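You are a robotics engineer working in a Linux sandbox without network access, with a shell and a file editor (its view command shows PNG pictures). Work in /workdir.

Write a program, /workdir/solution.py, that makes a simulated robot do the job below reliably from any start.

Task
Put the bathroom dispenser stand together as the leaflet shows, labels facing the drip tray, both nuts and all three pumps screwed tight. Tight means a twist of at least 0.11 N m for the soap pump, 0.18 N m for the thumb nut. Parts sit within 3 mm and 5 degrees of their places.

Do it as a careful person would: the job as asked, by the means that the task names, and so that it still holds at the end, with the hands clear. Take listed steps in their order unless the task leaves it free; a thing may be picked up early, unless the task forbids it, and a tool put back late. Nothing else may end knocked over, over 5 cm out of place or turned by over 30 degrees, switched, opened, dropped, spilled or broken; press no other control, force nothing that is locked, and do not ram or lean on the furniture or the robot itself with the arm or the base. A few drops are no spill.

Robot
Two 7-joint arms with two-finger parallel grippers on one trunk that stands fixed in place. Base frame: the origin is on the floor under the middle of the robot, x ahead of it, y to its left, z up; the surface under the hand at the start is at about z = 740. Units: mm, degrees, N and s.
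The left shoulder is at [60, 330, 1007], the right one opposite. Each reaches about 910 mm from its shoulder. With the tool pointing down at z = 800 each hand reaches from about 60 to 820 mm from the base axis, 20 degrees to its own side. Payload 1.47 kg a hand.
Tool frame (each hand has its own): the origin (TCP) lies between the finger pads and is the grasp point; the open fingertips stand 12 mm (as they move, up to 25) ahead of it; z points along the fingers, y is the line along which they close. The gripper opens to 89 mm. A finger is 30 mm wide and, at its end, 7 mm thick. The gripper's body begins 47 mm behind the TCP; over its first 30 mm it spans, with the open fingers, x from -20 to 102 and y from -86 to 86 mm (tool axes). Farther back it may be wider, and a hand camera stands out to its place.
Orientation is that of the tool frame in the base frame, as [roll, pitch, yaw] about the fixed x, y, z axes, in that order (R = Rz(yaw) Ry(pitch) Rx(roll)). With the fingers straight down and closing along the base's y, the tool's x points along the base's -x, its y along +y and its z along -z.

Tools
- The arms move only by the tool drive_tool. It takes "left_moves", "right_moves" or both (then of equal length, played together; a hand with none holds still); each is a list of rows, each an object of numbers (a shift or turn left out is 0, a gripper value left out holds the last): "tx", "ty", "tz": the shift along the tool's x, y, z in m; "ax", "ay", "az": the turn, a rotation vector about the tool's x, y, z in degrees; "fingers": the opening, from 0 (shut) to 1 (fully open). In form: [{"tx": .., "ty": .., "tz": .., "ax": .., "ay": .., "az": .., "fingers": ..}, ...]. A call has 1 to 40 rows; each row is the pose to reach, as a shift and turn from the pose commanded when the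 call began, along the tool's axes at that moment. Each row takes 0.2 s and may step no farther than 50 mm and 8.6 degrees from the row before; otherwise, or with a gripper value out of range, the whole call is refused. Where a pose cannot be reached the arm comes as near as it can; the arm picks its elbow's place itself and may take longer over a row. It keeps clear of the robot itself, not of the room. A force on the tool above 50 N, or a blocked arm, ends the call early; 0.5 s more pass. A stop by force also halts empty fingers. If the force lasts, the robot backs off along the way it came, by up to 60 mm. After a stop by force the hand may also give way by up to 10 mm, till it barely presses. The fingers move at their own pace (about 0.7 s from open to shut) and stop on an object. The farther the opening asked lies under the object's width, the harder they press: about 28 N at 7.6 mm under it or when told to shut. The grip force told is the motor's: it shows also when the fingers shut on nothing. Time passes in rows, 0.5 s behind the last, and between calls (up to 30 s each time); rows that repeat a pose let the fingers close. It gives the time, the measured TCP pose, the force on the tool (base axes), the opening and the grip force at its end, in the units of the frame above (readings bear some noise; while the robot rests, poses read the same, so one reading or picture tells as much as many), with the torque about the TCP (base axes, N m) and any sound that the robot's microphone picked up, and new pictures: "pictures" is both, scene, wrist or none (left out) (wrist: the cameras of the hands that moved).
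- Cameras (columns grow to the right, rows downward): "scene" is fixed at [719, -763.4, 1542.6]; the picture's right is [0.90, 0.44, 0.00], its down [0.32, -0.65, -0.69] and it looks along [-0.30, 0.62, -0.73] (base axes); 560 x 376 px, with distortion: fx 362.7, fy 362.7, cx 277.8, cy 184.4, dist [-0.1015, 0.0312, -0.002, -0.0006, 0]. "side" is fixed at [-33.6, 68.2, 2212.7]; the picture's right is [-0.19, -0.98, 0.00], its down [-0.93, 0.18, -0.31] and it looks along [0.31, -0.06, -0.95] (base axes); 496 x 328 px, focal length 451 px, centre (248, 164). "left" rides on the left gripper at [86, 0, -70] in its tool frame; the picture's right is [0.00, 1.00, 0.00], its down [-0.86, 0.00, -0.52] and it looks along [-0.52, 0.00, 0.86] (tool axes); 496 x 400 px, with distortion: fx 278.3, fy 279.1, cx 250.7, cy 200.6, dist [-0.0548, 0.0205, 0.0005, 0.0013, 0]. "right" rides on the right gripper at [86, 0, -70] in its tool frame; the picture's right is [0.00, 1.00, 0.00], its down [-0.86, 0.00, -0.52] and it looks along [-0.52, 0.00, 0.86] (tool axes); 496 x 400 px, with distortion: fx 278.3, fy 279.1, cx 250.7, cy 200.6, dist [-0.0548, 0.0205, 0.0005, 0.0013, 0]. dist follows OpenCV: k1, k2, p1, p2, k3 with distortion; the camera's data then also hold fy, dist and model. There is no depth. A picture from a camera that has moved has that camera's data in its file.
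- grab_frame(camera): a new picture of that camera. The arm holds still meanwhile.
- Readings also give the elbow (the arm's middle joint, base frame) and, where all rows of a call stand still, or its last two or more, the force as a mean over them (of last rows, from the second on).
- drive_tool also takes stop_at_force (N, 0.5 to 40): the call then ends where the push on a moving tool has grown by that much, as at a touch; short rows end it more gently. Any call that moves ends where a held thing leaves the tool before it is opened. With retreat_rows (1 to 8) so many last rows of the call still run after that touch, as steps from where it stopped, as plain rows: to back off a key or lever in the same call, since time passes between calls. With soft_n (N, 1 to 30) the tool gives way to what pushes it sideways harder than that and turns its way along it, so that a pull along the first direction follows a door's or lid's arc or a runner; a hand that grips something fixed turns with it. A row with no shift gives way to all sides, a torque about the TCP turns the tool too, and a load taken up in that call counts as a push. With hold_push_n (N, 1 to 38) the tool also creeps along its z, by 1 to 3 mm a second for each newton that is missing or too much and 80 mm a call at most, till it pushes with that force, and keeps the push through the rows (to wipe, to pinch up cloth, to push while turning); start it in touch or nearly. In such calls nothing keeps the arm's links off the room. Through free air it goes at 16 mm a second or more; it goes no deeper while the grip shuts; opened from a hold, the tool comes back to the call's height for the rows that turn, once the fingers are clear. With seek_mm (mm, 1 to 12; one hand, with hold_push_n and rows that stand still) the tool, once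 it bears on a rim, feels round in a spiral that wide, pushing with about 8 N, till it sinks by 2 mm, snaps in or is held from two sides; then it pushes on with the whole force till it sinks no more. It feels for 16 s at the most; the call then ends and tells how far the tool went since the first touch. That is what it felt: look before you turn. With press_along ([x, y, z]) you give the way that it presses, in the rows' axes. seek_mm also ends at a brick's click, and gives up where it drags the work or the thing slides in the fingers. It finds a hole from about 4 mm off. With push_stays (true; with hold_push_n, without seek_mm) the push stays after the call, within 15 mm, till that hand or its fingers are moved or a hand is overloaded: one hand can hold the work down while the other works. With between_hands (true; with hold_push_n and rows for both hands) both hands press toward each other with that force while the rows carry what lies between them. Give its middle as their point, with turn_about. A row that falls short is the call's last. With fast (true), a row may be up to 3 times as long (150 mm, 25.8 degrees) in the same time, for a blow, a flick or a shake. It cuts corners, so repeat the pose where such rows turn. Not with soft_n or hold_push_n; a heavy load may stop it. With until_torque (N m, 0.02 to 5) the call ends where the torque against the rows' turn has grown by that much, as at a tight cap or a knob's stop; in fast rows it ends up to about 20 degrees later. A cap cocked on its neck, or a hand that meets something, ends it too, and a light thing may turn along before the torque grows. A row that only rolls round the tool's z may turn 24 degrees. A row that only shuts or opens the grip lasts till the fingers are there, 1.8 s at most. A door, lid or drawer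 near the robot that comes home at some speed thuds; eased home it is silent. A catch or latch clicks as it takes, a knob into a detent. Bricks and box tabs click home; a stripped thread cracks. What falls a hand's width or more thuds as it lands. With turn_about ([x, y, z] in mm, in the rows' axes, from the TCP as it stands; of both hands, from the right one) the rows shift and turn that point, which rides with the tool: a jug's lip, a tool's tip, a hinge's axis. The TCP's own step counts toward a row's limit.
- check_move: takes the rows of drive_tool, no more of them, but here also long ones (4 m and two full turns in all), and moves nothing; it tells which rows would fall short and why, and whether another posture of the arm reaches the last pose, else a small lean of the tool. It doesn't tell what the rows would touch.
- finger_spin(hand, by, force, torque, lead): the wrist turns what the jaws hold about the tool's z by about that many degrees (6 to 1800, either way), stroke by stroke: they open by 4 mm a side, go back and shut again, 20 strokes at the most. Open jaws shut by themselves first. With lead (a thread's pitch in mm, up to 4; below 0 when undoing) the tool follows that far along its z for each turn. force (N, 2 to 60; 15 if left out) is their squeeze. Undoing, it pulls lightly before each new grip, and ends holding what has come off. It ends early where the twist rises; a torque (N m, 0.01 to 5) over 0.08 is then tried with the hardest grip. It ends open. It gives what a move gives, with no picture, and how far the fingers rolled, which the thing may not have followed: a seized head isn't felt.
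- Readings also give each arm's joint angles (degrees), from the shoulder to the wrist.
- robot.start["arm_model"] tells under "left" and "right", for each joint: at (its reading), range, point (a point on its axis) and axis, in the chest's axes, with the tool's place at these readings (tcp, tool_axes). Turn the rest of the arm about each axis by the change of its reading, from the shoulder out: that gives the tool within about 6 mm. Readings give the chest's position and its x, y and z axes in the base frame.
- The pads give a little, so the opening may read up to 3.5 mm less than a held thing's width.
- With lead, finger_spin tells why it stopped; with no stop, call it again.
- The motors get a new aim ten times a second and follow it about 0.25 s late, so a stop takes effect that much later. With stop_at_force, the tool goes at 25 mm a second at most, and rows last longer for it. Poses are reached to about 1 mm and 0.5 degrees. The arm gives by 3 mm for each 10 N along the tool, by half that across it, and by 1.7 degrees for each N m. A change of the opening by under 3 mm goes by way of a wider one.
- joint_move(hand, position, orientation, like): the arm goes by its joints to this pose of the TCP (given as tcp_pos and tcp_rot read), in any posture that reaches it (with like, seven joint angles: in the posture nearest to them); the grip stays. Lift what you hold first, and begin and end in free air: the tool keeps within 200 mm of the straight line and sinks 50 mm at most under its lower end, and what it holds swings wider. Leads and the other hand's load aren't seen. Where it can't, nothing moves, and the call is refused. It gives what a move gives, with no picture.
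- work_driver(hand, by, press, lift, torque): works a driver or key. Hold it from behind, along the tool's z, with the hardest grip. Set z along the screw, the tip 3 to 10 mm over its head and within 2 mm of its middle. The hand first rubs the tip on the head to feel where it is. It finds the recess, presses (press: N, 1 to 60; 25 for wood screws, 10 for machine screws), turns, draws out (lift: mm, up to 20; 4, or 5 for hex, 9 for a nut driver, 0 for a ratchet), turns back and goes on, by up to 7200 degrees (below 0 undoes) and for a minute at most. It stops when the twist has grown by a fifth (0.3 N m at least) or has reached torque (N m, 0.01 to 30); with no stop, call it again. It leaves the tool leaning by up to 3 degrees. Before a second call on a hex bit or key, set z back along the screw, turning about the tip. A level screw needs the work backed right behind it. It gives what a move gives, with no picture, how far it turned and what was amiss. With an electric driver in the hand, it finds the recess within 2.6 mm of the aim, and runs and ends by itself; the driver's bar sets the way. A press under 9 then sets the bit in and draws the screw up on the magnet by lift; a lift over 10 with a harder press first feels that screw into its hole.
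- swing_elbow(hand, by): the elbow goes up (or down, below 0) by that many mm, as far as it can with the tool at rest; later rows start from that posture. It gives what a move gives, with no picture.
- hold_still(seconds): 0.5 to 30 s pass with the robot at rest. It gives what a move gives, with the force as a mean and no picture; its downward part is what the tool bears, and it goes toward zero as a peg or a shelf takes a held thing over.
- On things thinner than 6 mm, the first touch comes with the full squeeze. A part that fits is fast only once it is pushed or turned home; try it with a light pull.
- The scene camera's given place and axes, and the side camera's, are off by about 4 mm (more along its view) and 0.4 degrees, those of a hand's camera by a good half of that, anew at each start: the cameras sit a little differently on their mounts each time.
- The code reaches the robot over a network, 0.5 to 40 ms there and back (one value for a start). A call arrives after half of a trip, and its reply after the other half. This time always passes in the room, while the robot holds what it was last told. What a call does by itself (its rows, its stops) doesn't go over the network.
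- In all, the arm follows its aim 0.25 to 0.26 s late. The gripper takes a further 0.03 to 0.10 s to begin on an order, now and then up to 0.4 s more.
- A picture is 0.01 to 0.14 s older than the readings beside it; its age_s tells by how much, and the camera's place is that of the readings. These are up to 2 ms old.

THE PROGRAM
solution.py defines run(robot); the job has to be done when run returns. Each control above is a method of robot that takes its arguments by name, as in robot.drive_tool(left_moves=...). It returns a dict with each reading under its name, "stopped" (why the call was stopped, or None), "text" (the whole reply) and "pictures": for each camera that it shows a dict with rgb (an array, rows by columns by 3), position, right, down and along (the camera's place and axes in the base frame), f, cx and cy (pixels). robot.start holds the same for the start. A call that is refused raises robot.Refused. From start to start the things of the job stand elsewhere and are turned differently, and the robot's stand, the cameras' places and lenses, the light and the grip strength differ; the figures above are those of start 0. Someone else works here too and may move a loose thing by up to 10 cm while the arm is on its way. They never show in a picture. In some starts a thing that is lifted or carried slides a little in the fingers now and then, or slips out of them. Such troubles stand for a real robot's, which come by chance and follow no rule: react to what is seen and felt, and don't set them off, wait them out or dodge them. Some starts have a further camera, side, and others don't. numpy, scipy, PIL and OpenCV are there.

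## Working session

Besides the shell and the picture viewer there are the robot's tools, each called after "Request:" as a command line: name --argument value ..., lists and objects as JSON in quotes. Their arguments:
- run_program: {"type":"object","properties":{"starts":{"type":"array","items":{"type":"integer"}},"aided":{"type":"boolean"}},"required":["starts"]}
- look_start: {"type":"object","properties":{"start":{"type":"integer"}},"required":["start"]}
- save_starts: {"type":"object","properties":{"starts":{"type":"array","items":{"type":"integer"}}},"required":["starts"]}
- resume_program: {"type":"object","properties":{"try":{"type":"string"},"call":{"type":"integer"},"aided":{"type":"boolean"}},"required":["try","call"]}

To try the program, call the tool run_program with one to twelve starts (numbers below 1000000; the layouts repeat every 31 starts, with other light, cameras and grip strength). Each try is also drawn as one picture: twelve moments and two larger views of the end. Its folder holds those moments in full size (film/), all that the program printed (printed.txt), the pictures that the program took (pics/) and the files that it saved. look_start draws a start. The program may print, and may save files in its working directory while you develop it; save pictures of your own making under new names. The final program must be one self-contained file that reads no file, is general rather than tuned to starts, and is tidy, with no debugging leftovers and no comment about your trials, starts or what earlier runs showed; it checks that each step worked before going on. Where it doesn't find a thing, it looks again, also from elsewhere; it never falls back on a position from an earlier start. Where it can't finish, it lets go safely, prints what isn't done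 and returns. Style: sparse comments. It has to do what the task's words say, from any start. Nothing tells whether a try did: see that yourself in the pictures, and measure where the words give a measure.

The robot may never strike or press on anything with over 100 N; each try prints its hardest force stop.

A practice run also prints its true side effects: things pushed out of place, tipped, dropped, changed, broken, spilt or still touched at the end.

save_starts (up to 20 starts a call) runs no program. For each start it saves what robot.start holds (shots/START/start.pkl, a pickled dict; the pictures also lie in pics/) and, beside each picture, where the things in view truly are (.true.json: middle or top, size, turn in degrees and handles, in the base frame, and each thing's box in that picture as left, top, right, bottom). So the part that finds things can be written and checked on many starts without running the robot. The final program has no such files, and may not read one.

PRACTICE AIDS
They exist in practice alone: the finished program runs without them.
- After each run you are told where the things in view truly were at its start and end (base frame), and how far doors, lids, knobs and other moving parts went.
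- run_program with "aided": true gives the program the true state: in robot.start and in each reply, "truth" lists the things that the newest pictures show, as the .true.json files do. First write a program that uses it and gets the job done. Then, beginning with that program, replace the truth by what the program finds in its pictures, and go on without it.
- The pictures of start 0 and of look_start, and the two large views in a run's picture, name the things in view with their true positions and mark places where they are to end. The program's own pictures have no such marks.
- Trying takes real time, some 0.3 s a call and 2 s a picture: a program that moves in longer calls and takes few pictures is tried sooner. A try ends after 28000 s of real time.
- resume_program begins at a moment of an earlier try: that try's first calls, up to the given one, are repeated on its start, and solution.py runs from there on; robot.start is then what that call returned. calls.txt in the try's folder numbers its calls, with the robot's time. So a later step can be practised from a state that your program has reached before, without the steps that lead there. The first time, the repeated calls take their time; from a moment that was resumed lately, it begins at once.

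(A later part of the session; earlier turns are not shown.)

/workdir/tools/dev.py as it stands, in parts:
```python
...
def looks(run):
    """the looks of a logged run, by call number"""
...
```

```bash
cd /workdir && cat src/x_debug.py; cat tools/mock.py; cat tools/dev.py; cat tools/lg.sh; cat tools/show.py
```

```text
# ================================================================ development logging
import pickle, time, traceback, sys
np.set_printoptions(suppress=True,linewidth=200,precision=1)
_LOG=open('log.txt','w'); _D={'n':0,'job':None,'depth':0,'t':0,'truth':[], 'sum':[]}
def _log(*a): print(f"{_D['n']:4d} {_D['t']:6.1f}"+' '*(1+_D['depth']),*a,file=_LOG,flush=True)
_call=Arm.call
def _c(self,name,**k):
    _D['n']+=1
    try: o=_call(self,name,**k)
    except Trouble as e: _D['n']-=1; _log('REFUSED',e); raise
    _D['t']=o.get('time_s',_D['t'])
    if 'truth' in o and name=='grab_frame': _D['truth']=o['truth']
    if name!='grab_frame':
        rows=k.get(self.side+'_moves',[]); opt={a:b for a,b in k.items() if not a.endswith('_moves') and a not in('position','orientation','like','hand')}
        extra=[l for l in o['text'].split('\n') if l and not l.startswith(('time_s','left_','right_','chest','left joints','right joints','truth'))]
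        last=np.array([rows[-1][a]*m for a,m in zip(('tx','ty','tz','ax','ay','az'),[1e3]*3+[1]*3)]) if rows else ''
        _log(f"> {self.side[0]} {name[:5]}{len(rows)} {last} {opt or ''} @{self.pose[:3,3]} q{self.joints.round().astype(int)} F{self.reading('ft_force')} T{self.state[self.side+'_torque']} w{self.opening}",*extra)
    return o
Arm.call=_c
_look=Arm.look
def _l(self,*a):
    v=_look(self,*a); j=_D['job']; v.n=_D['n']; _log('look',self.side,v.eye)
    pickle.dump(dict(n=_D['n'],side=self.side,tool=self.pose,opening=self.opening,table_from=a[0],mount=self.mount.copy(),truth=_D['truth'],
        poses=[(t.name,t.pose,t.fitted) for t in j.things],held=j.held and j.things.index(j.held)),open('looks.pkl','ab'))
    return v
Arm.look=_l
def _desc(t):
    if t.pose is None: return t.name+' None'
    s=f"{t.name} {t.middle} yaw{yaw_of(t.pose):.1f} tilt{angle_between(t.pose[:3,2],UP):.1f}"
    c=[u for u in _D['truth'] if t.name in u['name']]
    if c:
        u=min(c,key=lambda u:norm(u['centre']-t.middle)); s+=f" | true {u['centre']} {u['yaw']} {u['tilt']} err{t.middle-u['centre']}"
    return s
def _show(x):
    if isinstance(x,Thing): return _desc(x)
    if isinstance(x,Pick): return f"pick({x.arm.side} w{x.grasp.width} at{x.grasp.pose[:3,3]} z{x.grasp.pose[:3,2]} lift{x.lift})"
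    if isinstance(x,Grasp): return f"grasp({x.pose[:3,3]} z{np.round(x.pose[:3,2],2).tolist()})"
    if isinstance(x,Place): return f"place({x.target.poses[x.index][:3,3]} base={x.target.base and x.target.base.name})"
    if isinstance(x,(bool,np.bool_,int,str)): return str(x)
    if isinstance(x,(float,np.floating)): return f'{x:.2f}'
    return ''
def _wrap(cls,name,enter=True):
    f=getattr(cls,name)
    def g(self,*a,**k):
        if enter: _log(name,*filter(None,map(_show,a)))
        _D['depth']+=1; t0=time.process_time()
        try: r=f(self,*a,**k)
        except Trouble as e: _D['depth']-=1; _log('!!',name,e); raise
        _D['depth']-=1; t0=time.process_time()-t0
        _log('=',name,_show(r),*[_show(x) for x in (a[:1] if name!='in_hand' else [self.held]) if isinstance(x,Thing)],(self.held.local-inverse(a[0].pose))[:3,3] if name=='in_hand' else '',f'cpu{t0:.0f}' if t0>2 else ''); return r
    setattr(cls,name,g)
for _n in 'take put screw lower tighten hunt bring install fasten draw_stand_near read_label sits get_bearings measure_stand set_aside'.split(): _wrap(Job,_n)
for _n in 'in_hand confirm spot plan_step check_stand'.split(): _wrap(Job,_n,False)
def _wf(name):
    f=globals()[name]
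    def g(t,*a,**k):
        r=f(t,*a,**k); _D[name]=r
        if sys._getframe(1).f_code.co_name in('confirm','sits','spot','put','measure_stand'): _log('   ',name,_show(r),_desc(t) if name in('fit','best_fit') else '')
        return r
    globals()[name]=g
for _n in 'search best_fit fit edge_support shade_support'.split(): _wf(_n)
_insist=Job.insist
def _i(self,step,*a):
    n,t=_D['n'],_D['t']
    try: return _insist(self,step,*a)
    finally:
        _D['sum'].append(f"{n}:{_D['t']-t:.0f}")
        if step.__name__=='g' and not a:
            for x in self.things: _log('known',_desc(x))
            _log('mounts',[np.round(r.mount,2).tolist() for r in self.arms],self.area.tolist())
Job.insist=_i
_init=Job.__init__
def _ii(self,r): _init(self,r); _D['job']=self
Job.__init__=_ii
_run=run
def run(robot):
    t0=time.process_time()
    try: _run(robot)
    except Exception: traceback.print_exc(limit=-4); _log(traceback.format_exc())
    print(' '.join(_D['sum']),f"t{_D['t']:.0f} cpu{time.process_time()-t0:.0f}")
# kinematic mock: perception replaced by truth; usage: mock.py layouts...
exec(open('/workdir/tools/dev.py').read())
exec([l for l in open('/workdir/src/x_lab.py') if l.startswith('ARM_MODEL')][0])
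import re,traceback
VERB=os.environ.get('V')
def layout(n):
    T={}
    for f in glob.glob(f'/workdir/shots/{n}/pics/*.true.json'):
        for t in json.load(open(f))['things']: T[(t['name'],tuple(t['centre']))]=t
    for d in glob.glob(f'/workdir/runs/018_start{n}'):
        for t in truths(d):
            if t['name'] in('leaflet','pump holder'): T[(t['name'],tuple(t['centre']))]=t
    return list(T.values())
class Refused(Exception): pass
class FakeView:
    def __init__(s,p,m,tool,*a): s.eye=apply(tool,CAMERA[:3,3])
    def sees(s,p,b): return np.ones(len(p),bool)
class Robot:
    Refused=Refused
    def __init__(s):
        s.st={'chest axes':np.eye(3),'chest position':[0,0,1007],'arm_model':ARM_MODEL,'stopped':None,'pictures':{'left':0,'right':0}}
        s.t=0;s.calls=0;s.pics=0;s.ch={};s.P={};s.turned=0;s.worst=(99,)
        for h in('left','right'):
            s.ch[h]=Chain(ARM_MODEL[h],shift(z=1007)); s.set(h,np.array(ARM_MODEL[h]['at'])); s.st[h+'_grip_width']=89; s.st[h+'_ft_force']=[0,0,0]; s.st[h+'_torque']=[0,0,.3]
        s.start=dict(s.st)
    def set(s,h,q,P=None):
        P=s.ch[h].forward(q[None])[0] if P is None else P; s.P[h]=P
        s.st.update({h+'_tcp_pos':P[:3,3].copy(),h+'_tcp_rot':Rotation.from_matrix(P[:3,:3]).as_euler('xyz',degrees=True),h+'_joint angles':q})
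    def grab_frame(s,camera): s.pics+=1; s.t+=.3; return dict(s.st)
    def joint_move(s,hand,position,orientation,like): s.set(hand,np.array(like)); s.t+=4; return dict(s.st)
    def drive_tool(s,left_moves=None,right_moves=None,**o):
        h='left' if left_moves else 'right'; P0=prev=s.P[h]; s.calls+=1; s.t+=.5; s.st['stopped']=None
        for r in left_moves or right_moves:
            P=P0@shift(r['tx']*1e3,r['ty']*1e3,r['tz']*1e3)@turn(r['ax'],r['ay'],r['az']); d=inverse(prev)@P; a=rotation_between(np.eye(4),d)
            if norm(d[:3,3])>50 or norm(a)>(24 if norm(a[:2])+norm(d[:3,3])<1e-6 else 8.6): raise RuntimeError(f'row too long {d[:3,3]} {a}')
            q=s.ch[h].solve(P,s.st[h+'_joint angles'],spare=0)[0]
            if np.isnan(q[0]) or np.abs(q-s.st[h+'_joint angles']).max()>30: print('   IK jump',q.round(),s.st[h+'_joint angles'].round()); q=s.st[h+'_joint angles'] if np.isnan(q[0]) else q
            s.t+=max(.2,norm(d[:3,3])/25*('stop_at_force' in o)); s.set(h,q,P); prev=P
            w=r['fingers']*89; w=max(w,s.width) if w==0 and s.st[h+'_grip_width']>0 and (len(left_moves or right_moves)==1 or s.shut) else w
            if abs(w-s.st[h+'_grip_width'])>1: s.t+=.8
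            s.shut=r['fingers']==0 and w>0; s.st[h+'_grip_width']=w
            if o.get('stop_at_force')==6 and s.shut and s.lowering and r is (left_moves or right_moves)[-1] and len(left_moves or right_moves)>1 and norm(d[:3,3])<4.1: s.st['stopped']='touch'
            if 'until_torque' in o:
                s.turned+=a[2]
                if s.turned>s.need: s.st['stopped']='tight'; break
        return dict(s.st)
    width=0;shut=False;lowering=True
View=FakeView
fit=best_fit=settle=edge_support=shade_support=lambda *a,**k:.8
calibrate=lambda *a,**k:None
Cell.check_stand=lambda *a:None
spout_turns=lambda *a:[]
Job.in_hand=lambda *a:True
def find_label(b,k):
    b.label_found=any(unit(v.eye-b.middle)@-b.pose[:3,1]>.3 for v in b.views) or len(b.views)>15; return -b.pose[None,:3,1]
def search(thing,*a):
    thing.pose=thing.truth if thing.pose is None else thing.pose; return 0 if thing.pose is None else .8
def wrap(cls,name,before):
    f=getattr(cls,name)
    def g(self,*a,**k): before(self,*a); return f(self,*a,**k)
    setattr(cls,name,g)
LOG=[]
def on_take(j,t,p): R.width=p.grasp.width; LOG.append(f"{t.name.split()[-1][:4]}:{p.arm.side[0]}{angle_between(-(t.pose@p.grasp.pose)[:3,2],UP):.0f}"+('' if p.grasp.cost<2.5 else f'w{p.grasp.width:.0f}')+('' if p.lift[2]==45 else 'x'))
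def on_put(j,t,g,p): LOG[-1]+=('' if p.target.base else '*')+(f">{angle_between(-(p.target.poses[p.index]@g.pose)[:3,2],UP):.0f}" if isinstance(t,Pump) else '')
def on_screw(j,p,th): R.width=th.width; R.turned=0; R.need=715 if th.lift else 2300
wrap(Job,'take',on_take); wrap(Job,'put',on_put); wrap(Job,'screw',on_screw)
def setup(job,n,rng):
    T=layout(n); by=lambda nm:[t for t in T if t['name'].startswith(nm)]
    for t in job.things: t.truth=None
    for t,nm in [(job.stand,'dispenser'),(job.tray,'drip'),(job.bar,'lock'),(job.holder,'pump holder')]+[(b,b.name) for b in job.bottles]:
        if by(nm): t.truth=tpose(by(nm)[0])
    for b in job.bottles:
        if b.truth is None: b.truth=upright(560,330,10)
    for t,u in zip(job.nuts,by('thumb')): t.truth=tpose(u)
    u=by('leaflet'); job.leaflet.truth=(upright(*u[0]['centre'][:2],u[0]['yaw']) if u else upright(max(t['centre'][0] for t in T if t['centre'][1]>50)+210,300,-90))@shift(y=-94)@Leaflet.rests[0]
    done=[]
    for t in job.things:
        if t.truth is not None: c=copy.copy(t); c.pose=t.truth; done.append(c)
    for t,u in zip(job.pumps,by('soap')):
        c=[]
        for yaw in rng.permutation(36)*10:
            for roll in (78,-78):
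                P=turn(z=yaw)@turn(x=u['tilt'])@turn(z=roll); P[:3,3]=u['centre']-P[:3,:3]@t.bounds.mid
                g=gaps(apply(P,t.skin(5)),0,done,table=0).min(); c.append((min(g,0)-(0 if u['centre'][2]<761 or g<3 else 1),P))
        t.truth=max(c,key=lambda x:x[0])[1]; c=copy.copy(t); c.pose=t.truth; done.append(c)
_init=Job.__init__
for n in map(int,sys.argv[1:]):
    R=Robot(); LOG.clear(); J=[]
    def init(self,r): _init(self,r); setup(self,n%31,np.random.default_rng(n)); J.append(self)
    Job.__init__=init; t0=time.time()
    _pd=globals().get('_pd') or plan_drag
    def plan_drag(*a):
        p=_pd(*a); LOG.append('drag?' if p is None else f"drag{p[2][:2].astype(int).tolist()}{len(p[4])}".replace(' ','')); return p
    try: run(R)
    except Exception: traceback.print_exc(limit=-3)
    print(n,f'cpu{time.time()-t0:.0f} t{R.t:.0f} c{R.calls} p{R.pics}',' '.join(LOG),flush=True)
import sys; sys.path.append("/workdir/tools")
import sys,os,glob,pickle,json,time
import numpy as np, cv2
_src=''.join(open(f).read() for f in sorted(glob.glob('/workdir/src/p[0-9]*.py')))
open('/tmp/_lib.py','w').write(_src)
exec(compile(_src,'/tmp/_lib.py','exec'))
def snapf(d,i): return pickle.load(open(glob.glob(f'{d}/snap_{i:03d}_*.pkl')[0],'rb'))+(glob.glob(f'{d}/snap_{i:03d}_*.pkl')[0].split('_')[-1][:-4],)
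def toolpose(L,h): return frame(Rotation.from_euler('xyz',L[h+'_tcp_rot'],degrees=True).as_matrix(),L[h+'_tcp_pos'])
def loadviews(d,idx,mounts=None):
    mounts=mounts if mounts is not None else {}
    out=[]
    for i in idx:
        P,L,c=snapf(d,i); m=mounts.setdefault(c,np.zeros(6))
        v=View(P,m,toolpose(L,c),L[c+'_grip_width']) if c in('left','right') else View(P,m)
        v.cam=c; v.L=L; out.append(v)
    return out
def draw(view,things,s=2,blockers=None,crop=None,mask=False,own=False):
    im=np.clip((view.smooth[...,::-1]/255.)**0.7*280,0,255).astype(np.uint8)
    if mask: im[view.free<.5]=im[view.free<.5]//2+np.array([60,0,0],np.uint8)
    im=cv2.resize(im,None,fx=s,fy=s,interpolation=cv2.INTER_CUBIC)
    for t in things:
        m=EdgeMatch(t,view,things if blockers is None else blockers,2,own=own)
        for p,q in zip(view.project(m.points),m.support()):
            cv2.circle(im,tuple(np.round(((p+.5)*s-.5)*8).astype(int)),6,(0,int(255*min(1,q*2)),int(255*(1-q))),-1,cv2.LINE_AA,3)
    if crop is not None:
        c=(view.project(crop[0])*s).astype(int); h=crop[1]
        im=cv2.getRectSubPix(im,(2*h,2*crop[-1]),tuple(map(float,c)))
    return im
def montage(ims,cols,out):
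    H=max(i.shape[0] for i in ims);W=max(i.shape[1] for i in ims)
    ims=[np.pad(i,((0,H-i.shape[0]),(0,W-i.shape[1]),(0,0))) for i in ims]
    while len(ims)%cols: ims.append(ims[0]*0)
    cv2.imwrite(out,np.vstack([np.hstack(ims[i:i+cols]) for i in range(0,len(ims),cols)]))
np.set_printoptions(suppress=True,linewidth=180,precision=2)
def truths(d):
    out={}
    for f in sorted(glob.glob(d+'/snap_*.pkl')):
        for t in pickle.load(open(f,'rb'))[1].get('truth',[]): out[(t['name'],tuple(np.round(np.array(t['centre'])/15)))]=t
    L=[]
    for t in out.values():
        if not any(u['name']==t['name'] and norm(np.subtract(u['centre'],t['centre']))<6 for u in L): L.append(t)
    return L
def tpose(t): return upright(*t['centre'][:2],t['yaw'],t['foot_top_z'][0])@shift(y=1 if 'stand' in t['name'] else 0)
from PIL import Image
def looks(run):
    """the looks of a logged run, by call number"""
    d=glob.glob(f'/workdir/runs/{run}')[0]; out={}; f=open(d+'/looks.pkl','rb')
    pics=sorted((p for p in glob.glob(d+'/pics/*.png') if not os.path.basename(p).startswith('000_')),key=lambda p:int(os.path.basename(p).split('_')[0]))
    for p in pics:
        try: L=pickle.load(f)
        except EOFError: break
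        assert L['side'] in p
        L['file']=p; out[L['n']]=L
    return out
def viewof(L,mount=None):
    P=json.load(open(L['file'][:-3]+'json')); P['rgb']=np.array(Image.open(L['file']).convert('RGB'))
    v=View(P,L['mount'] if mount is None else mount,L['tool'],L['opening'],L['table_from']); v.n=L['n']; return v
def thingsof(L):
    T=[Leaflet(),Holder(),Rest(),Stand(),Bar(),Tray(),Bottle("shampoo","green"),Bottle("conditioner","cream"),Bottle("body wash","brown"),Pump(),Pump(),Pump(),Nut(),Nut()]
    for t,p in zip(T,L['poses']): t.pose=p[1]
    for t,p in zip(T,L['poses']):
        if p[2] and t.pose is not None: t.attach(T[3]); T[3].riders.append(t)
    return T
def known(T): return [t for t in T if t.pose is not None]
#!/bin/bash
# lg.sh run from to [grep -v pattern]
awk -v a=$2 -v b=$3 '$1>=a && $1<=b' /workdir/runs/$1*/log.txt | grep -v "known\|${4:-zzzz}" | sed -e 's/  */ /g; s/\[ /[/g; s/ \]/]/g; s/stopped in row \([0-9]*\) ([a-z]* hand): /STOP\1 /; s/; the commanded pose is now the measured one//; s/{.stop_at_force.: /{f/; s/drive/d/; s/ tilt0.0//; s/press_along[^]]*]//; s/-0\.\([] ]\)/0\1/g; s/\([0-9]\)\.\([] ]\)/\1\2/g; s/hold_push_n/hp/; s/until_torque/ut/; s/the force on the tool//' | cut -c1-${W:-210}
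# show.py run n1 n2 ... : draws the model known at each look
exec(open('/workdir/tools/dev.py').read())
Ls=looks(sys.argv[1]); ims=[]
for n in sys.argv[2:]:
    L=Ls[min(Ls,key=lambda k:abs(k-int(n)))]; v=viewof(L); T=known(thingsof(L))
    im=draw(v,[] if os.environ.get('RAW') else T,s=float(os.environ.get('S',1.3)),blockers=T); cv2.putText(im,str(L['n']),(5,20),0,.7,(0,255,255),2); ims.append(im)
montage(ims,int(os.environ.get('C',2)),'/workdir/view/show.png')
```

```bash
cd /workdir && for r in runs/02[0-5]*; do echo "== $r"; ls $r | tr '\n' ' '; echo; [ -f $r/log.txt ] && grep -n '!! put\|!! take\| take ' $r/log.txt | cut -c1-110 | sed 's/  */ /g' | head -24; done 2>/dev/null | head -150
```

```text
== runs/020_start12
calls.txt film.png printed.txt solution.py 
== runs/020_start30
calls.txt film.png printed.txt solution.py 
== runs/021_start22
calls.txt film.png printed.txt solution.py 
== runs/022_start22
calls.txt film.png printed.txt solution.py 
== runs/023_start0
calls.txt film.png log.txt printed.txt solution.py 
== runs/023_start13
calls.txt film.png log.txt printed.txt solution.py 
== runs/023_start29
calls.txt film.png log.txt printed.txt solution.py 
== runs/023_start3
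calls.txt film.png log.txt printed.txt solution.py 
== runs/024_start0
calls.txt film.png log.txt looks.pkl printed.txt solution.py 
215: 82 242.7 take drip tray [ 404. -347.7 748. ] yaw80.0 tilt0.0 | true [405.0, -347.0, 748.0] -100.0 
220: 86 251.4 = take drip tray [ 404. -347.7 748. ] yaw80.0 tilt0.0 | true [405.0, -347.0, 748.0] -100
293: 123 301.7 take shampoo [447.8 69.2 798.5] yaw142.0 tilt0.0 | true [448.0, 69.0, 798.0] 142.0 0 err[-
298: 127 310.0 = take shampoo [447.8 69.2 798.5] yaw142.0 tilt0.0 | true [448.0, 69.0, 798.0] 142.0 0 er
343: 148 332.6 take conditioner [324.6 187.1 798.5] yaw66.7 tilt0.0 | true [325.0, 187.0, 798.0] 67.0 0 er
348: 152 340.9 = take conditioner [324.6 187.1 798.5] yaw66.7 tilt0.0 | true [325.0, 187.0, 798.0] 67.0 0
443: 205 412.0 take body wash [321.9 4.4 798.5] yaw32.8 tilt0.0 | true [322.0, 4.0, 798.0] 33.0 0 err[-0
448: 209 420.1 = take body wash [321.9 4.4 798.5] yaw32.8 tilt0.0 | true [322.0, 4.0, 798.0] 33.0 0 err
490: 229 449.2 take lock bar [442.1 298.6 757. ] yaw109.0 tilt0.0 | true [442.0, 298.0, 757.0] -71.0 0 err
496: 234 457.8 !! take the fingers missed the lock bar
510: 237 462.1 take lock bar [448.7 299.9 757. ] yaw108.0 tilt0.0 | true [448.0, 300.0, 757.0] -72.0 0 err
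518: 244 472.0 !! take the fingers missed the lock bar
532: 247 476.3 take lock bar [454.4 301.2 757. ] yaw109.4 tilt0.0 | true [454.0, 301.0, 757.0] -71.0 0 err
539: 253 485.3 !! take the fingers missed the lock bar
565: 260 494.1 take lock bar [412.2 360.7 757. ] yaw106.5 tilt0.0 | true [432.0, 293.0, 757.0] -73.0 0 err
571: 265 502.4 !! take the fingers missed the lock bar
585: 268 506.7 take lock bar [423.6 364. 757. ] yaw104.5 tilt0.0 | true [441.0, 296.0, 757.0] -76.0 0 err
591: 273 515.8 !! take the lock bar did not come free
== runs/024_start13
calls.txt film.png log.txt looks.pkl printed.txt solution.py 
105: 35 102.3 take drip tray [ 475.2 -201.4 748. ] yaw87.7 tilt0.0 | true [476.0, -202.0, 748.0] -92.0 0
110: 39 110.5 = take drip tray [ 475.2 -201.4 748. ] yaw87.7 tilt0.0 | true [476.0, -202.0, 748.0] -92.
210: 105 206.8 !! put the drip tray does not go home
253: 125 234.8 take drip tray [411.2 131.7 748. ] yaw30.3 tilt0.0 | true [410.0, 131.0, 748.0] -150.0 0 er
258: 129 242.5 = take drip tray [411.2 131.7 748. ] yaw30.3 tilt0.0 | true [410.0, 131.0, 748.0] -150.0 0
335: 171 279.8 take shampoo [523.9 349.6 798.5] yaw10.5 tilt0.0 | true [524.0, 349.0, 798.0] 11.0 0 err[-0
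340: 175 288.4 = take shampoo [523.9 349.6 798.5] yaw10.5 tilt0.0 | true [524.0, 349.0, 798.0] 11.0 0 err
343: 176 290.8 !! put the left arm was stopped on its way
383: 184 304.0 take shampoo [525.7 349.2 798.5] yaw10.2 tilt0.0 | true [526.0, 349.0, 798.0] 10.0 0 err[-0
388: 188 312.6 = take shampoo [525.7 349.2 798.5] yaw10.2 tilt0.0 | true [526.0, 349.0, 798.0] 10.0 0 err
432: 208 337.6 take conditioner [497. 436.2 798.5] yaw90.7 tilt0.0 | true [497.0, 437.0, 798.0] 91.0 0 er
437: 212 345.9 = take conditioner [497. 436.2 798.5] yaw90.7 tilt0.0 | true [497.0, 437.0, 798.0] 91.0 0
486: 231 384.9 take body wash [760.8 88.3 798.5] yaw125.7 tilt0.0 | true [761.0, 88.0, 798.0] 126.0 0 err
491: 235 393.2 = take body wash [760.8 88.3 798.5] yaw125.7 tilt0.0 | true [761.0, 88.0, 798.0] 126.0 0 
528: 249 412.7 take lock bar [604.8 302.8 757. ] yaw88.9 tilt0.0 | true [605.0, 303.0, 757.0] -91.0 0 err[
535: 255 422.0 !! take the fingers missed the lock bar
549: 258 426.5 take lock bar [602.5 303.3 757. ] yaw87.9 tilt0.0 | true [603.0, 303.0, 757.0] -92.0 0 err[
555: 263 434.8 !! take the fingers missed the lock bar
569: 266 439.1 take lock bar [599.8 303.2 757. ] yaw87.9 tilt0.0 | true [600.0, 303.0, 757.0] -92.0 0 err[
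575: 271 447.7 !! take the fingers missed the lock bar
589: 274 452.0 take lock bar [598.1 303.5 757. ] yaw87.4 tilt0.0 | true [598.0, 303.0, 757.0] -93.0 0 err[
595: 279 460.8 = take lock bar [598.1 303.5 757. ] yaw87.4 tilt0.0 | true [598.0, 303.0, 757.0] -93.0 0 e
663: 317 500.9 take thumb nut [ 415.1 -165.5 748.7] yaw0.0 tilt0.0 | true [415.0, -166.0, 749.0] -15.0 0 
668: 321 508.4 = take thumb nut [ 415.1 -165.5 748.7] yaw0.0 tilt0.0 | true [415.0, -166.0, 749.0] -15.0
== runs/024_start29
calls.txt film.png log.txt looks.pkl printed.txt solution.py 
101: 34 95.9 take drip tray [ 400.8 -499.6 748. ] yaw105.0 tilt0.0 | true [404.0, -509.0, 748.0] -75.0 
107: 39 105.2 = take drip tray [ 400.8 -499.6 748. ] yaw105.0 tilt0.0 | true [404.0, -509.0, 748.0] -75
189: 87 180.4 !! put the drip tray does not go home
233: 108 209.1 take drip tray [316.1 -7.1 748. ] yaw119.6 tilt0.0 | true [316.0, -7.0, 748.0] -60.0 0 err
240: 114 218.3 = take drip tray [316.1 -7.1 748. ] yaw119.6 tilt0.0 | true [316.0, -7.0, 748.0] -60.0 0 
359: 185 304.1 take shampoo [394.5 117.2 798.5] yaw-71.5 tilt0.0 | true [395.0, 117.0, 798.0] -71.0 0 err[
366: 191 313.9 = take shampoo [394.5 117.2 798.5] yaw-71.5 tilt0.0 | true [395.0, 117.0, 798.0] -71.0 0 e
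424: 217 344.9 take conditioner [476.2 237.7 798.5] yaw-136.1 tilt0.0 | true [476.0, 238.0, 798.0] -136.0 
429: 221 353.9 = take conditioner [476.2 237.7 798.5] yaw-136.1 tilt0.0 | true [476.0, 238.0, 798.0] -136
432: 222 357.0 !! put the left arm was stopped on its way
== runs/025_start34
calls.txt film.png log.txt looks.pkl printed.txt solution.py 
107: 37 102.9 take drip tray [ 519.1 -320.2 748. ] yaw81.2 tilt0.0 | true [519.0, -321.0, 748.0] -99.0 0
112: 41 112.2 = take drip tray [ 519.2 -321.2 792.6] yaw81.2 tilt0.0 | true [519.0, -321.0, 748.0] -99.
150: 59 137.9 take shampoo [592.8 260.1 798.5] yaw-12.4 tilt0.0 | true [593.0, 260.0, 798.0] -12.0 0 err[
155: 63 146.3 = take shampoo [593.4 260.5 843.8] yaw-12.4 tilt0.0 | true [593.0, 260.0, 798.0] -12.0 0 e
195: 81 177.8 take conditioner [448.8 211.9 798.5] yaw40.1 tilt0.0 | true [449.0, 212.0, 798.0] 42.0 0 er
201: 86 186.8 = take conditioner [447.9 211.4 843.7] yaw40.1 tilt0.0 | true [449.0, 212.0, 798.0] 42.0 0
240: 103 211.7 take body wash [453.6 87.2 798.5] yaw-161.8 tilt0.0 | true [454.0, 87.0, 798.0] -162.0 0 e
245: 107 219.9 = take body wash [454.1 88.1 843. ] yaw-161.8 tilt0.0 | true [454.0, 87.0, 798.0] -162.0 
287: 129 255.1 take lock bar [655.8 411.8 757. ] yaw89.3 tilt0.0 | true [655.0, 413.0, 757.0] -91.0 0 err[
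293: 134 263.6 = take lock bar [656.1 412.1 802.1] yaw89.3 tilt0.1 | true [655.0, 413.0, 757.0] -91.0 0 e
322: 145 277.2 take thumb nut [497.9 -24.7 748.7] yaw-0.0 tilt0.0 | true [498.0, -24.0, 749.0] 34.0 0 err[
328: 150 285.4 = take thumb nut [497.5 -23.9 795.3] yaw-0.0 tilt0.0 | true [498.0, -24.0, 749.0] 34.0 0 e
420: 217 393.0 take thumb nut [ 816.7 -226.1 748.7] yaw-0.0 tilt0.0 | true [817.0, -226.0, 749.0] -93.0 0
425: 221 400.7 = take thumb nut [ 817.8 -226.1 794.6] yaw-0.0 tilt0.0 | true [817.0, -226.0, 749.0] -93.
447: 230 413.1 take thumb nut [ 481.6 -101.6 748.7] yaw-30.0 tilt0.0 | true [482.0, -102.0, 749.0] -122.0
452: 234 420.6 = take thumb nut [ 479.8 -100.7 794.7] yaw-30.0 tilt0.0 | true [482.0, -102.0, 749.0] -12
584: 336 590.4 take soap pump [714.2 -20. 760.4] yaw73.7 tilt103.9 | true [714.0, -19.0, 758.0] 77.0 102 
589: 340 598.0 = take soap pump [712.4 -20.9 805.4] yaw73.8 tilt103.8 | true [714.0, -19.0, 758.0] 77.0 1
611: 349 611.3 take soap pump [ 456.5 -127.5 759.4] yaw83.9 tilt100.5 | true [456.0, -126.0, 758.0] 85.0 
618: 355 620.8 = take soap pump [ 457.1 -126.8 804.3] yaw83.9 tilt100.5 | true [456.0, -126.0, 758.0] 85
699: 410 705.2 take soap pump [803.1 242.1 757.2] yaw-107.3 tilt101.3 | true [804.0, 244.0, 759.0] -91.0 1
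704: 414 712.5 = take soap pump [804.3 242.3 803.5] yaw-107.3 tilt101.3 | true [804.0, 244.0, 759.0] -91.
803: 484 818.6 take soap pump [ 572.5 -379.2 753.1] yaw-7.6 tilt90.3 | true [574.0, -380.0, 752.0] -7.0 9
808: 488 826.6 = take soap pump [ 572.3 -380.2 799.3] yaw-7.6 tilt90.3 | true [574.0, -380.0, 752.0] -7.
== runs/025_start37
calls.txt film.png log.txt looks.pkl printed.txt solution.py 
104: 37 103.4 take drip tray [ 430.5 -134. 748. ] yaw87.7 tilt0.0 | true [431.0, -134.0, 748.0] -92.0 0
110: 42 112.3 = take drip tray [ 430. -134.2 792.9] yaw87.7 tilt0.0 | true [431.0, -134.0, 748.0] -92.
144: 56 131.3 take shampoo [490.8 402.7 798.5] yaw69.4 tilt0.0 | true [491.0, 403.0, 798.0] 69.0 0 err[-0
149: 60 139.6 = take shampoo [489.6 402.6 842.9] yaw69.4 tilt0.0 | true [491.0, 403.0, 798.0] 69.0 0 err
186: 75 166.1 take conditioner [441.6 115. 798.5] yaw-151.0 tilt0.0 | true [442.0, 114.0, 798.0] -150.0 
190: 78 173.8 = take conditioner [442. 115.1 844.8] yaw-151.0 tilt0.0 | true [442.0, 114.0, 798.0] -150
193: 79 176.9 !! put the right arm was stopped on its way
232: 95 196.9 take conditioner [463.8 84.2 798.5] yaw-172.2 tilt0.0 | true [464.0, 85.0, 798.0] -172.0 0
237: 99 205.0 = take conditioner [463.6 85. 844.1] yaw-172.2 tilt0.0 | true [464.0, 85.0, 798.0] -172.
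280: 117 234.0 take body wash [604. 103.6 798.5] yaw110.5 tilt0.0 | true [604.0, 104.0, 798.0] 110.0 0 er
285: 121 242.1 = take body wash [604.9 104.2 843.1] yaw110.6 tilt0.0 | true [604.0, 104.0, 798.0] 110.0 0
321: 137 265.1 take lock bar [622.3 307.9 757. ] yaw95.8 tilt0.0 | true [623.0, 308.0, 757.0] -84.0 0 err[
326: 141 272.7 = take lock bar [623.2 308. 802.7] yaw95.7 tilt0.1 | true [623.0, 308.0, 757.0] -84.0 0 e
364: 161 300.5 take thumb nut [ 668.8 -174.7 748.7] yaw-0.0 tilt0.0 | true [668.0, -174.0, 749.0] -13.0 0
369: 165 308.0 = take thumb nut [ 669.3 -174.3 794.3] yaw-0.0 tilt0.0 | true [668.0, -174.0, 749.0] -13.
== runs/025_start44
calls.txt film.png log.txt looks.pkl printed.txt solution.py 
107: 37 101.2 take drip tray [ 475.1 -201.8 748. ] yaw87.8 tilt0.0 | true [476.0, -202.0, 748.0] -92.0 0
112: 41 109.7 = take drip tray [ 475.7 -202.6 793.4] yaw87.8 tilt0.1 | true [476.0, -202.0, 748.0] -92.
133: 56 127.3 !! put the drip tray slipped
== runs/025_start60
calls.txt film.png log.txt looks.pkl printed.txt solution.py 
104: 37 101.8 take drip tray [ 403.7 -508.9 748. ] yaw105.1 tilt0.0 | true [404.0, -509.0, 748.0] -75.0 
109: 41 110.3 = take drip tray [ 403.4 -508.8 791.8] yaw105.1 tilt0.0 | true [404.0, -509.0, 748.0] -75
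120: 46 118.0 !! put the drip tray slipped
```

View /workdir/start0/pics/000_scene.png

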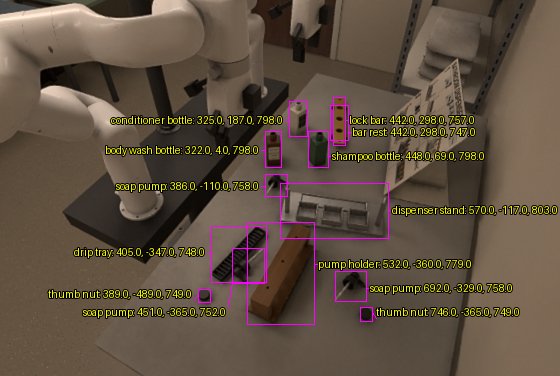

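```bash
cd /workdir && W=230 tools/lg.sh 025_start44 41 58 "zzz" | head -40; grep -h "left the\|leaves\|slipped out\|no longer" runs/02[45]*/log.txt | sed 's/.* w[0-9.]* //' | sort | uniq -c | head
```

```text
 41 109.7 > r d2 [0 0 -45 0 0 0] {f14} @[475.7 -202.5 818.4] q[23 8 -6 135 1 38 108] F[0.4 0.7 1.1] T[-0.02, -0.01, 0.0] w33.9
 41 109.7 = take drip tray [475.7 -202.6 793.4] yaw87.8 tilt0.1 | true [476.0, -202.0, 748.0] -92.0 0 err[-0.3 -0.6 45.4] 
 41 109.7 put drip tray [475.7 -202.6 793.4] yaw87.8 tilt0.1 | true [476.0, -202.0, 748.0] -92.0 0 err[-0.3 -0.6 45.4] grasp([0 0 32.4] z[0.0, 0.0, -1.0]) place([501.5 51.4 752] base=stand)
 42 115.2 > r d23 [-254.1 -16.6 -15.8 0 0 -122.9] @[501.1 53.7 832.3] q[32 31 11 99 -7 51 15] F[-0.3 -0.7 0.3] T[-0.04, -0.02, 0.02] w31.4
 43 115.2 look right [574.1 95.4 900.4]
 43 115.2 = in_hand True drip tray [502 53.5 777.6] yaw-149.5 tilt3.1 | true [502.0, 51.0, 760.0] 31.0 0 err[0 2.5 17.6] [0 0.5 30.2] 
 43 115.2 = check_stand 
 44 117.2 > r d4 [-3.6 -0.7 -26.1 -0.3 3.3 -0.1] @[501 53.4 832.3] q[32 31 11 99 -7 51 15] F[0 0.1 0] T[0.01, 0.04, -0.02] w0.1 STOP1 the held thing left the tool
 44 117.2 lower place([501.5 51.4 752] base=stand) False
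 45 117.9 > r d1 [-4.3 1.2 1.7 -0.3 3.1 -0.3] {f6} @[497.1 50.3 831.3] q[32 28 11 104 -8 46 16] F[-0.5 0.1 0.1] T[-0.01, -0.03, 0.0] w0.1
 46 118.7 > r d1 [0.4 0.3 0.6 0 0 0] {f6} @[497.8 50.9 830.1] q[32 28 11 104 -8 46 16] F[0.3 -0.8 0] T[0.01, -0.03, 0.02] w0.1
 47 119.4 > r d1 [-0.1 0.4 -0.3 0 0 0] {f6} @[499.3 49.8 830.1] q[32 28 11 104 -8 46 16] F[0.7 -0.1 0.2] T[0.01, 0.0, 0.01] w0.1
 48 120.2 > r d1 [-0.7 -0.8 -0.4 0 0 0] {f6} @[497.4 50.4 830.6] q[32 28 11 104 -8 46 16] F[-0.2 0.2 -0.1] T[-0.03, -0.02, 0.01] w0.1
 49 120.9 > r d1 [0.1 0 5.1 0 0 0] {f6} @[497.3 50.5 825.6] q[32 29 10 104 -8 45 16] F[-0.9 -0.1 0.3] T[-0.03, 0.02, 0.01] w0.1
 50 121.7 > r d1 [0.3 0.4 0.1 0 0 0] {f6} @[498.4 50.8 826] q[32 29 10 104 -8 45 16] F[0.3 0 0.1] T[0.0, -0.01, 0.01] w0.1
 51 122.4 > r d1 [-0.5 0.2 0.3 0 0 0] {f6} @[498.5 49.7 825.8] q[32 29 10 104 -8 45 16] F[-0.4 -0.5 0.6] T[0.03, 0.02, 0.04] w0.1
 52 123.1 > r d1 [-0.2 -0.5 0.2 0 0 0] {f6} @[498.7 49.7 824.8] q[32 29 10 104 -8 45 16] F[-0.4 0.1 -0.2] T[0.01, 0.04, -0.02] w0.1
 53 123.9 > r d1 [-0.2 -0.6 -0.5 0 0 0] {f6} @[497.3 50.5 825.9] q[32 29 10 104 -8 45 16] F[0.3 0.2 0.2] T[-0.03, 0.02, -0.01] w0.1
 54 124.6 > r d1 [0.3 0.4 0.3 0 0 0] {f6} @[497.6 49.6 824.7] q[32 29 10 104 -8 45 16] F[0.4 -0.6 -0.1] T[-0.04, -0.02, 0.03] w0.1
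 55 126.2 > r d5 [-1 -0.1 17.1 0 0 0] {f6} @[497.6 50.6 808.5] q[32 30 10 104 -9 43 16] F[1.2 -1.4 -0.1] T[-0.03, -0.02, 0.02] w0.1
 55 126.2 = lower 
 56 127.3 > r d3 [3.3 0.5 -50.3 0 0 0] @[497.7 49.3 858.7] q[31 26 11 103 -8 49 15] F[0.4 0.5 -0.5] T[-0.02, 0.01, 0.02] w0.1
 56 127.3 !! put the drip tray slipped
 56 127.3 !! bring the drip tray slipped
 56 127.3 !! install the drip tray slipped
 57 128.1 > r d1 [0 0 0 0 0 0] @[497.9 49.4 858.7] q[32 26 11 103 -8 49 15] F[-1.1 0.3 -0.1] T[0.0, 0.02, 0.0] w0.1
 58 129.0 > r d2 [2.4 0.2 -41.2 0 0 0] @[498.7 50.6 901.7] q[31 23 12 100 -7 55 15] F[-0.4 0.2 -0.1] T[0.0, 0.04, -0.02] w0.1
 58 129.0 hunt drip tray None
      1 heard: thud stopped in row 12 (left hand): the held thing left the tool; the commanded pose is now the measured one
      1 heard: thud stopped in row 12 (right hand): the held thing left the tool; the commanded pose is now the measured one
      2 stopped in row 1 (right hand): the held thing left the tool; the commanded pose is now the measured one
      1 stopped in row 2 (left hand): the held thing left the tool; the commanded pose is now the measured one
      1 stopped in row 2 (right hand): the held thing left the tool; the commanded pose is now the measured one
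      1 stopped in row 3 (right hand): the held thing left the tool; the commanded pose is now the measured one
      1 stopped in row 8 (left hand): the held thing left the tool; the commanded pose is now the measured one
```

```bash
cd /workdir && W=200 tools/lg.sh 025_start34 355 410 "zzz" | cut -c1-175 | tail -52
```

```text
 374 648.9 > l d1 [0 0 0 0 0 0] @[632.3 129.8 883.9] q[28 31 -11 89 7 61 133] F[-0.8 -0.2 2.8] T[0.01, 0.05, 0.03] w31.9
 375 652.3 > l d13 [0 0 0 0 0 282.7] {'hp': 4, 'ut': 0.13} @[631.6 129 881.7] q[-9 36 36 89 -23 63 -132] F[0.6 0.3 3] T[0.02, -0.02, 0.01] w31.9
 376 653.2 > l d1 [0 0 0 0 0 0] @[631.6 129.7 879] q[-9 36 36 89 -23 63 -131] F[-0.6 0.5 0.1] T[-0.03, -0.02, 0.02] w45.7
 377 654.2 > l d2 [0 -0.1 -46 0 0 0] @[631.6 130.1 924.7] q[-9 33 38 85 -21 68 -132] F[0.4 -0.4 -0.1] T[-0.01, -0.01, 0.02] w45.7
 378 656.3 > l d8 [0 0 0 0 0 -180] @[632.5 130.6 925.6] q[14 28 7 86 -3 66 37] F[-0.2 0.4 -0.3] T[0.0, 0.04, 0.0] w45.7
 379 658.4 > l d2 [0.2 -0.5 40.5 0.1 0 0] {f6} @[631.5 130.2 885.3] q[14 30 6 89 -3 60 37] F[0.6 0.1 0.4] T[0.0, -0.02, -0.01] w45.7
 380 659.9 > l d1 [0 0 0 0 0 0] @[631.7 130 886.6] q[14 30 6 89 -3 60 37] F[-0.3 -0.4 -0.1] T[-0.01, 0.02, 0.01] w32.2
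 381 662.2 > l d8 [0 0 0 0 0 179.6] {'hp': 4, 'ut': 0.13} @[632 129.6 884.9] q[-9 36 37 88 -23 64 -131] F[-0.6 0.4 3.3] T[0.02, 0.07, 0.02] w32.2
 382 663.2 > l d1 [0 0 0 0 0 0] @[631.8 130 882.9] q[-9 36 37 88 -23 63 -131] F[-0.5 -0.9 -0.5] T[0.01, 0.01, -0.02] w46.0
 383 664.1 > l d2 [0 -0.2 -46 0 0 0] @[631.8 130.4 927.6] q[-9 33 38 85 -21 69 -132] F[0.2 0.5 -0.8] T[-0.03, -0.02, 0.01] w46.0
 384 666.2 > l d8 [0 0 0 0 0 -180] @[632.6 130.7 929.2] q[14 28 7 85 -3 66 37] F[-0.4 -0.3 0.6] T[-0.02, 0.01, 0.03] w46.0
 385 668.5 > l d2 [-0.3 -0.1 43.7 0.2 0 0] {f6} @[631.1 129.8 885.9] q[14 30 7 89 -4 61 38] F[0.4 0.9 0.2] T[0.02, -0.01, -0.01] w46.0
 386 669.2 > l d1 [0.5 0.4 2.6 0 0 0] {f6} @[631.8 130.3 883.5] q[14 31 7 89 -4 61 38] F[0.4 -0.5 -0.4] T[0.01, -0.05, 0.01] w46.0
 387 670.2 > l d1 [0 0 0 0 0 0] @[631.8 130.1 883.3] q[14 31 7 89 -4 61 38] F[0.2 0.5 -0.8] T[0.04, 0.01, -0.03] w31.8
 388 672.5 > l d8 [0 0 0 0 0 180.1] {'hp': 4, 'ut': 0.13} @[632.2 129.5 881.5] q[-10 36 38 89 -24 63 -131] F[-0.7 -1.3 2.9] T[-0.2, 0.02, 0.01] w31.8
 389 673.5 > l d1 [0 0 0 0 0 0] @[631.9 130.2 879.1] q[-9 36 37 89 -24 63 -131] F[0.3 0.2 -0.9] T[0.04, -0.01, -0.02] w46.2
 390 674.4 > l d2 [-0.1 -0.2 -46 0 0 0] @[631.3 130.6 923.9] q[-9 34 38 85 -22 69 -132] F[0.1 0.1 -0.1] T[0.04, -0.04, -0.01] w46.2
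 391 676.5 > l d8 [0 0 0 0 0 -180] @[631.8 129.8 924.9] q[14 29 7 85 -4 66 38] F[0 0.6 -0.7] T[-0.01, -0.02, 0.0] w46.2
 392 678.7 > l d2 [-0.6 -0.3 40.3 0.2 -0.1 0] {f6} @[631 130.3 885.3] q[14 31 7 89 -4 61 38] F[-0.6 0.2 0.7] T[-0.01, 0.02, -0.03] w46.2
 393 679.4 > l d1 [0.4 0.8 1.8 0 0 0] {f6} @[631.7 130 882.7] q[14 31 7 89 -4 61 38] F[-0.6 0.9 0.1] T[0.02, 0.04, 0.01] w46.2
 394 680.5 > l d1 [0 0 0 0 0 0] @[631.6 129.7 882.8] q[14 31 7 89 -4 61 38] F[1 0.2 0.2] T[0.0, 0.0, -0.02] w32.1
 395 682.1 > l d8 [0 0 0 0 0 180] {'hp': 4, 'ut': 0.13} @[632 129.4 881.5] q[4 32 19 89 -12 61 -33] F[-0.6 -0.8 -0.5] T[0.03, 0.02, -0.18] w31.3 STOP5 the torque grew by the a
 395 682.1 tighten
 396 683.2 > l d3 [0 0 0 0 0 3.5] @[632.5 129.9 881.5] q[4 32 20 88 -12 62 -36] F[-0.3 0.9 0.7] T[-0.01, -0.01, 0.02] w31.3
 397 685.1 > l d3 [0 0 0 0 0 3.5] @[632.4 129.7 881.8] q[3 33 20 88 -13 62 -39] F[-0.3 -0.4 0.6] T[-0.05, 0.06, 0.01] w31.3
 398 686.3 > l d3 [0 0 0 0 0 3.5] @[632.2 129.7 882.1] q[3 33 21 88 -13 62 -42] F[-0.1 -0.9 -0.8] T[-0.01, 0.03, 0.15] w31.3
 399 687.4 > l d3 [0 0 0 0 0 3.5] @[632 130 882] q[2 33 22 89 -13 62 -45] F[0 -2.6 -1] T[-0.07, -0.03, 0.16] w31.3
 400 688.5 > l d3 [0 0 0 0 0 3.5] @[632.7 130.4 882.3] q[2 33 22 88 -14 62 -49] F[-1.9 0.2 0.7] T[-0.04, 0.1, 0.25] w31.4
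 401 689.6 > l d3 [0 0 0 0 0 3.5] @[632.7 130 882.2] q[1 33 23 88 -14 62 -52] F[-0.5 -2.2 -0.5] T[-0.06, -0.02, 0.41] w31.4
 401 689.6 = tighten True 
 402 691.3 > l d1 [0 0 0 0 0 0] @[632.5 130.7 880.8] q[1 33 23 89 -14 61 -52] F[0.5 0.4 -0.2] T[0.05, 0.02, 0.0] w45.5
 403 692.3 > l d1 [0 0 0 0 0 0] @[632.6 130.6 880.9] q[1 33 23 89 -14 61 -52] F[0 0.5 0.4] T[0.0, 0.02, 0.01] w31.6
 404 693.0 > l d1 [0 0 0 0 0 -3.5] @[632.7 130.1 880.9] q[2 33 22 89 -14 61 -49] F[-0.3 -0.8 0.3] T[-0.05, -0.04, -0.02] w31.6
 405 693.9 > l d1 [0 0 0 0 0 0] @[632.7 130.2 880.9] q[2 33 22 88 -14 62 -49] F[0.5 -0.5 0.1] T[0.03, 0.02, -0.03] w45.4
 406 695.2 > l d3 [-0.4 0 -60 0 0 0] @[631.2 130.5 941.9] q[2 30 23 83 -12 70 -50] F[0.6 0 -0.5] T[0.0, 0.0, -0.01] w45.4
 406 695.2 = screw soap pump [630 138.5 850.8] yaw-169.5 | true [627.0, 138.0, 851.0] -149.0 0 err[3 0.5 -0.2] 
 406 695.2 sits soap pump [630 138.5 850.8] yaw-169.5 | true [627.0, 138.0, 851.0] -149.0 0 err[3 0.5 -0.2] 15
 407 695.2 look left [652.1 45.8 1011.8]
 407 695.2 best_fit 0.60 soap pump [629 137.5 845.2] yaw-159.9 | true [628.0, 138.0, 845.0] -150.0 0 err[1 -0.5 0.2]
 407 695.2 = sits True soap pump [629 137.5 845.2] yaw-159.9 | true [628.0, 138.0, 845.0] -150.0 0 err[1 -0.5 0.2] 
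 407 695.2 = fasten cpu15
 407 695.2 fasten 43.00
 407 695.2 bring soap pump [797.1 240.8 770.3] yaw45.9 tilt102.8 | true [804.0, 244.0, 759.0] -91.0 102 err[-6.9 -3.2 11.3]
 407 695.2 = plan_step soap pump [797.1 240.8 770.3] yaw45.9 tilt102.8 | true [804.0, 244.0, 759.0] -91.0 102 err[-6.9 -3.2 11.3] 
 408 702.9 > l d31 [-136.7 -131.2 103 34.4 -14.2 140.8] @[727.9 294.1 838.5] q[3 34 -3 99 39 29 108] F[0 0 0] T[0.01, 0.0, 0.02] w36.4
 409 702.9 look left [643.3 364 860.1]
 409 702.9 edge_support 0.60 
 409 702.9 shade_support 0.84 
 409 702.9 = confirm True soap pump [803.1 242.1 757.2] yaw-107.3 tilt101.3 | true [804.0, 244.0, 759.0] -91.0 102 err[-0.9 -1.9 -1.8] 
 409 702.9 = plan_step soap pump [803.1 242.1 757.2] yaw-107.3 tilt101.3 | true [804.0, 244.0, 759.0] -91.0 102 err[-0.9 -1.9 -1.8] 
 410 705.2 > l d2 [-3.2 -7.6 0.1 -3.6 1.5 1.1] @[723.9 285.6 840.2] q[8 33 -6 102 36 24 112] F[-0.2 -0.5 0.2] T[-0.01, -0.04, 0.01] w36.4
 410 705.2 take soap pump [803.1 242.1 757.2] yaw-107.3 tilt101.3 | true [804.0, 244.0, 759.0] -91.0 102 err[-0.9 -1.9 -1.8] pick(left w22.8 at[-20 11.6 99.7] z[0.8 -0.5 -0.3]
```

```bash
cd /workdir && cp -r src old/src_025 && ls runs/018_start8 | head -5; ls runs/018_start8 | wc -l; python3 - <<'E'
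import pickle
f=open('/workdir/runs/025_start34/looks.pkl','rb')
L=[]
try:
    while 1: L.append(pickle.load(f))
except EOFError: pass
for l in L[-2:]:
    for t in l['truth']:
        if 'pump' in t['name'] or 'nut' in t['name']: print(t)
E
cat view/ov.txt | head -5 | cut -c1-400; cat runs/025_start34/printed.txt; df -h /workdir | tail -1
```

```text
calls.txt
film.png
printed.txt
snap_000_right.pkl
snap_001_right.pkl
19
{'name': 'soap pump', 'centre': [645.0, 58.0, 845.0], 'size': [32.0, 52.0, 101.0], 'yaw': 87.0, 'tilt': 0, 'foot_top_z': [794.0, 895.0]}
{'name': 'soap pump', 'centre': [628.0, 138.0, 845.0], 'size': [32.0, 52.0, 101.0], 'yaw': -150.0, 'tilt': 0, 'foot_top_z': [794.0, 895.0]}
{'name': 'soap pump', 'centre': [646.0, -3.0, 851.0], 'size': [32.0, 52.0, 101.0], 'yaw': 140.0, 'tilt': 0, 'foot_top_z': [800.0, 901.0]}
{'name': 'thumb nut', 'centre': [629.0, 185.0, 863.0], 'size': [27.0, 27.0, 18.0], 'yaw': 11.0, 'tilt': 0, 'foot_top_z': [854.0, 872.0]}
{'name': 'thumb nut', 'centre': [642.0, -66.0, 863.0], 'size': [27.0, 27.0, 18.0], 'yaw': -177.0, 'tilt': 0, 'foot_top_z': [854.0, 872.0]}
{'name': 'pump holder', 'centre': [682.0, -260.0, 779.0], 'size': [230.0, 70.0, 78.0], 'yaw': -90.0, 'tilt': 0, 'foot_top_z': [740.0, 818.0]}
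{'name': 'soap pump', 'centre': [645.0, 58.0, 845.0], 'size': [32.0, 52.0, 101.0], 'yaw': 87.0, 'tilt': 0, 'foot_top_z': [794.0, 895.0]}
{'name': 'soap pump', 'centre': [628.0, 138.0, 845.0], 'size': [32.0, 52.0, 101.0], 'yaw': -150.0, 'tilt': 0, 'foot_top_z': [794.0, 895.0]}
{'name': 'soap pump', 'centre': [645.0, -4.0, 845.0], 'size': [32.0, 52.0, 101.0], 'yaw': 140.0, 'tilt': 0, 'foot_top_z': [794.0, 895.0]}
{'name': 'thumb nut', 'centre': [629.0, 185.0, 863.0], 'size': [27.0, 27.0, 18.0], 'yaw': 11.0, 'tilt': 0, 'foot_top_z': [854.0, 872.0]}
{'name': 'thumb nut', 'centre': [642.0, -66.0, 863.0], 'size': [27.0, 27.0, 18.0], 'yaw': -177.0, 'tilt': 0, 'foot_top_z': [854.0, 872.0]}
{'name': 'pump holder', 'centre': [682.0, -260.0, 779.0], 'size': [230.0, 70.0, 78.0], 'yaw': -90.0, 'tilt': 0, 'foot_top_z': [740.0, 818.0]}
0 ['scene', 'right', 'left', 'side'] [383.3, 80.9, 1105.1] [376.2, -268.9, 1071.0] [-0.1, 0.0, 1007.0]
    bar rest [442.0, 298.0, 747.0] [192.0, 60.0, 14.0] -71.0 0 [740.0, 754.0]
    body wash bottle [322.0, 4.0, 798.0] [44.0, 44.0, 117.0] 33.0 0 [740.0, 857.0]
    conditioner bottle [325.0, 187.0, 798.0] [44.0, 44.0, 117.0] 67.0 0 [740.0, 857.0]
    dispenser stand [570.0, -117.0, 803.0] [284.0, 112.0, 126.0] -164.0 0 [740.0, 866.0]
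0:90 35:0 35:37 55:38 77:43 101:34 124:32 143:109 214:184 331:127 407:114 480:121 t935 cpu126
/dev/vda        252G  1.9G   80G   3% /
```

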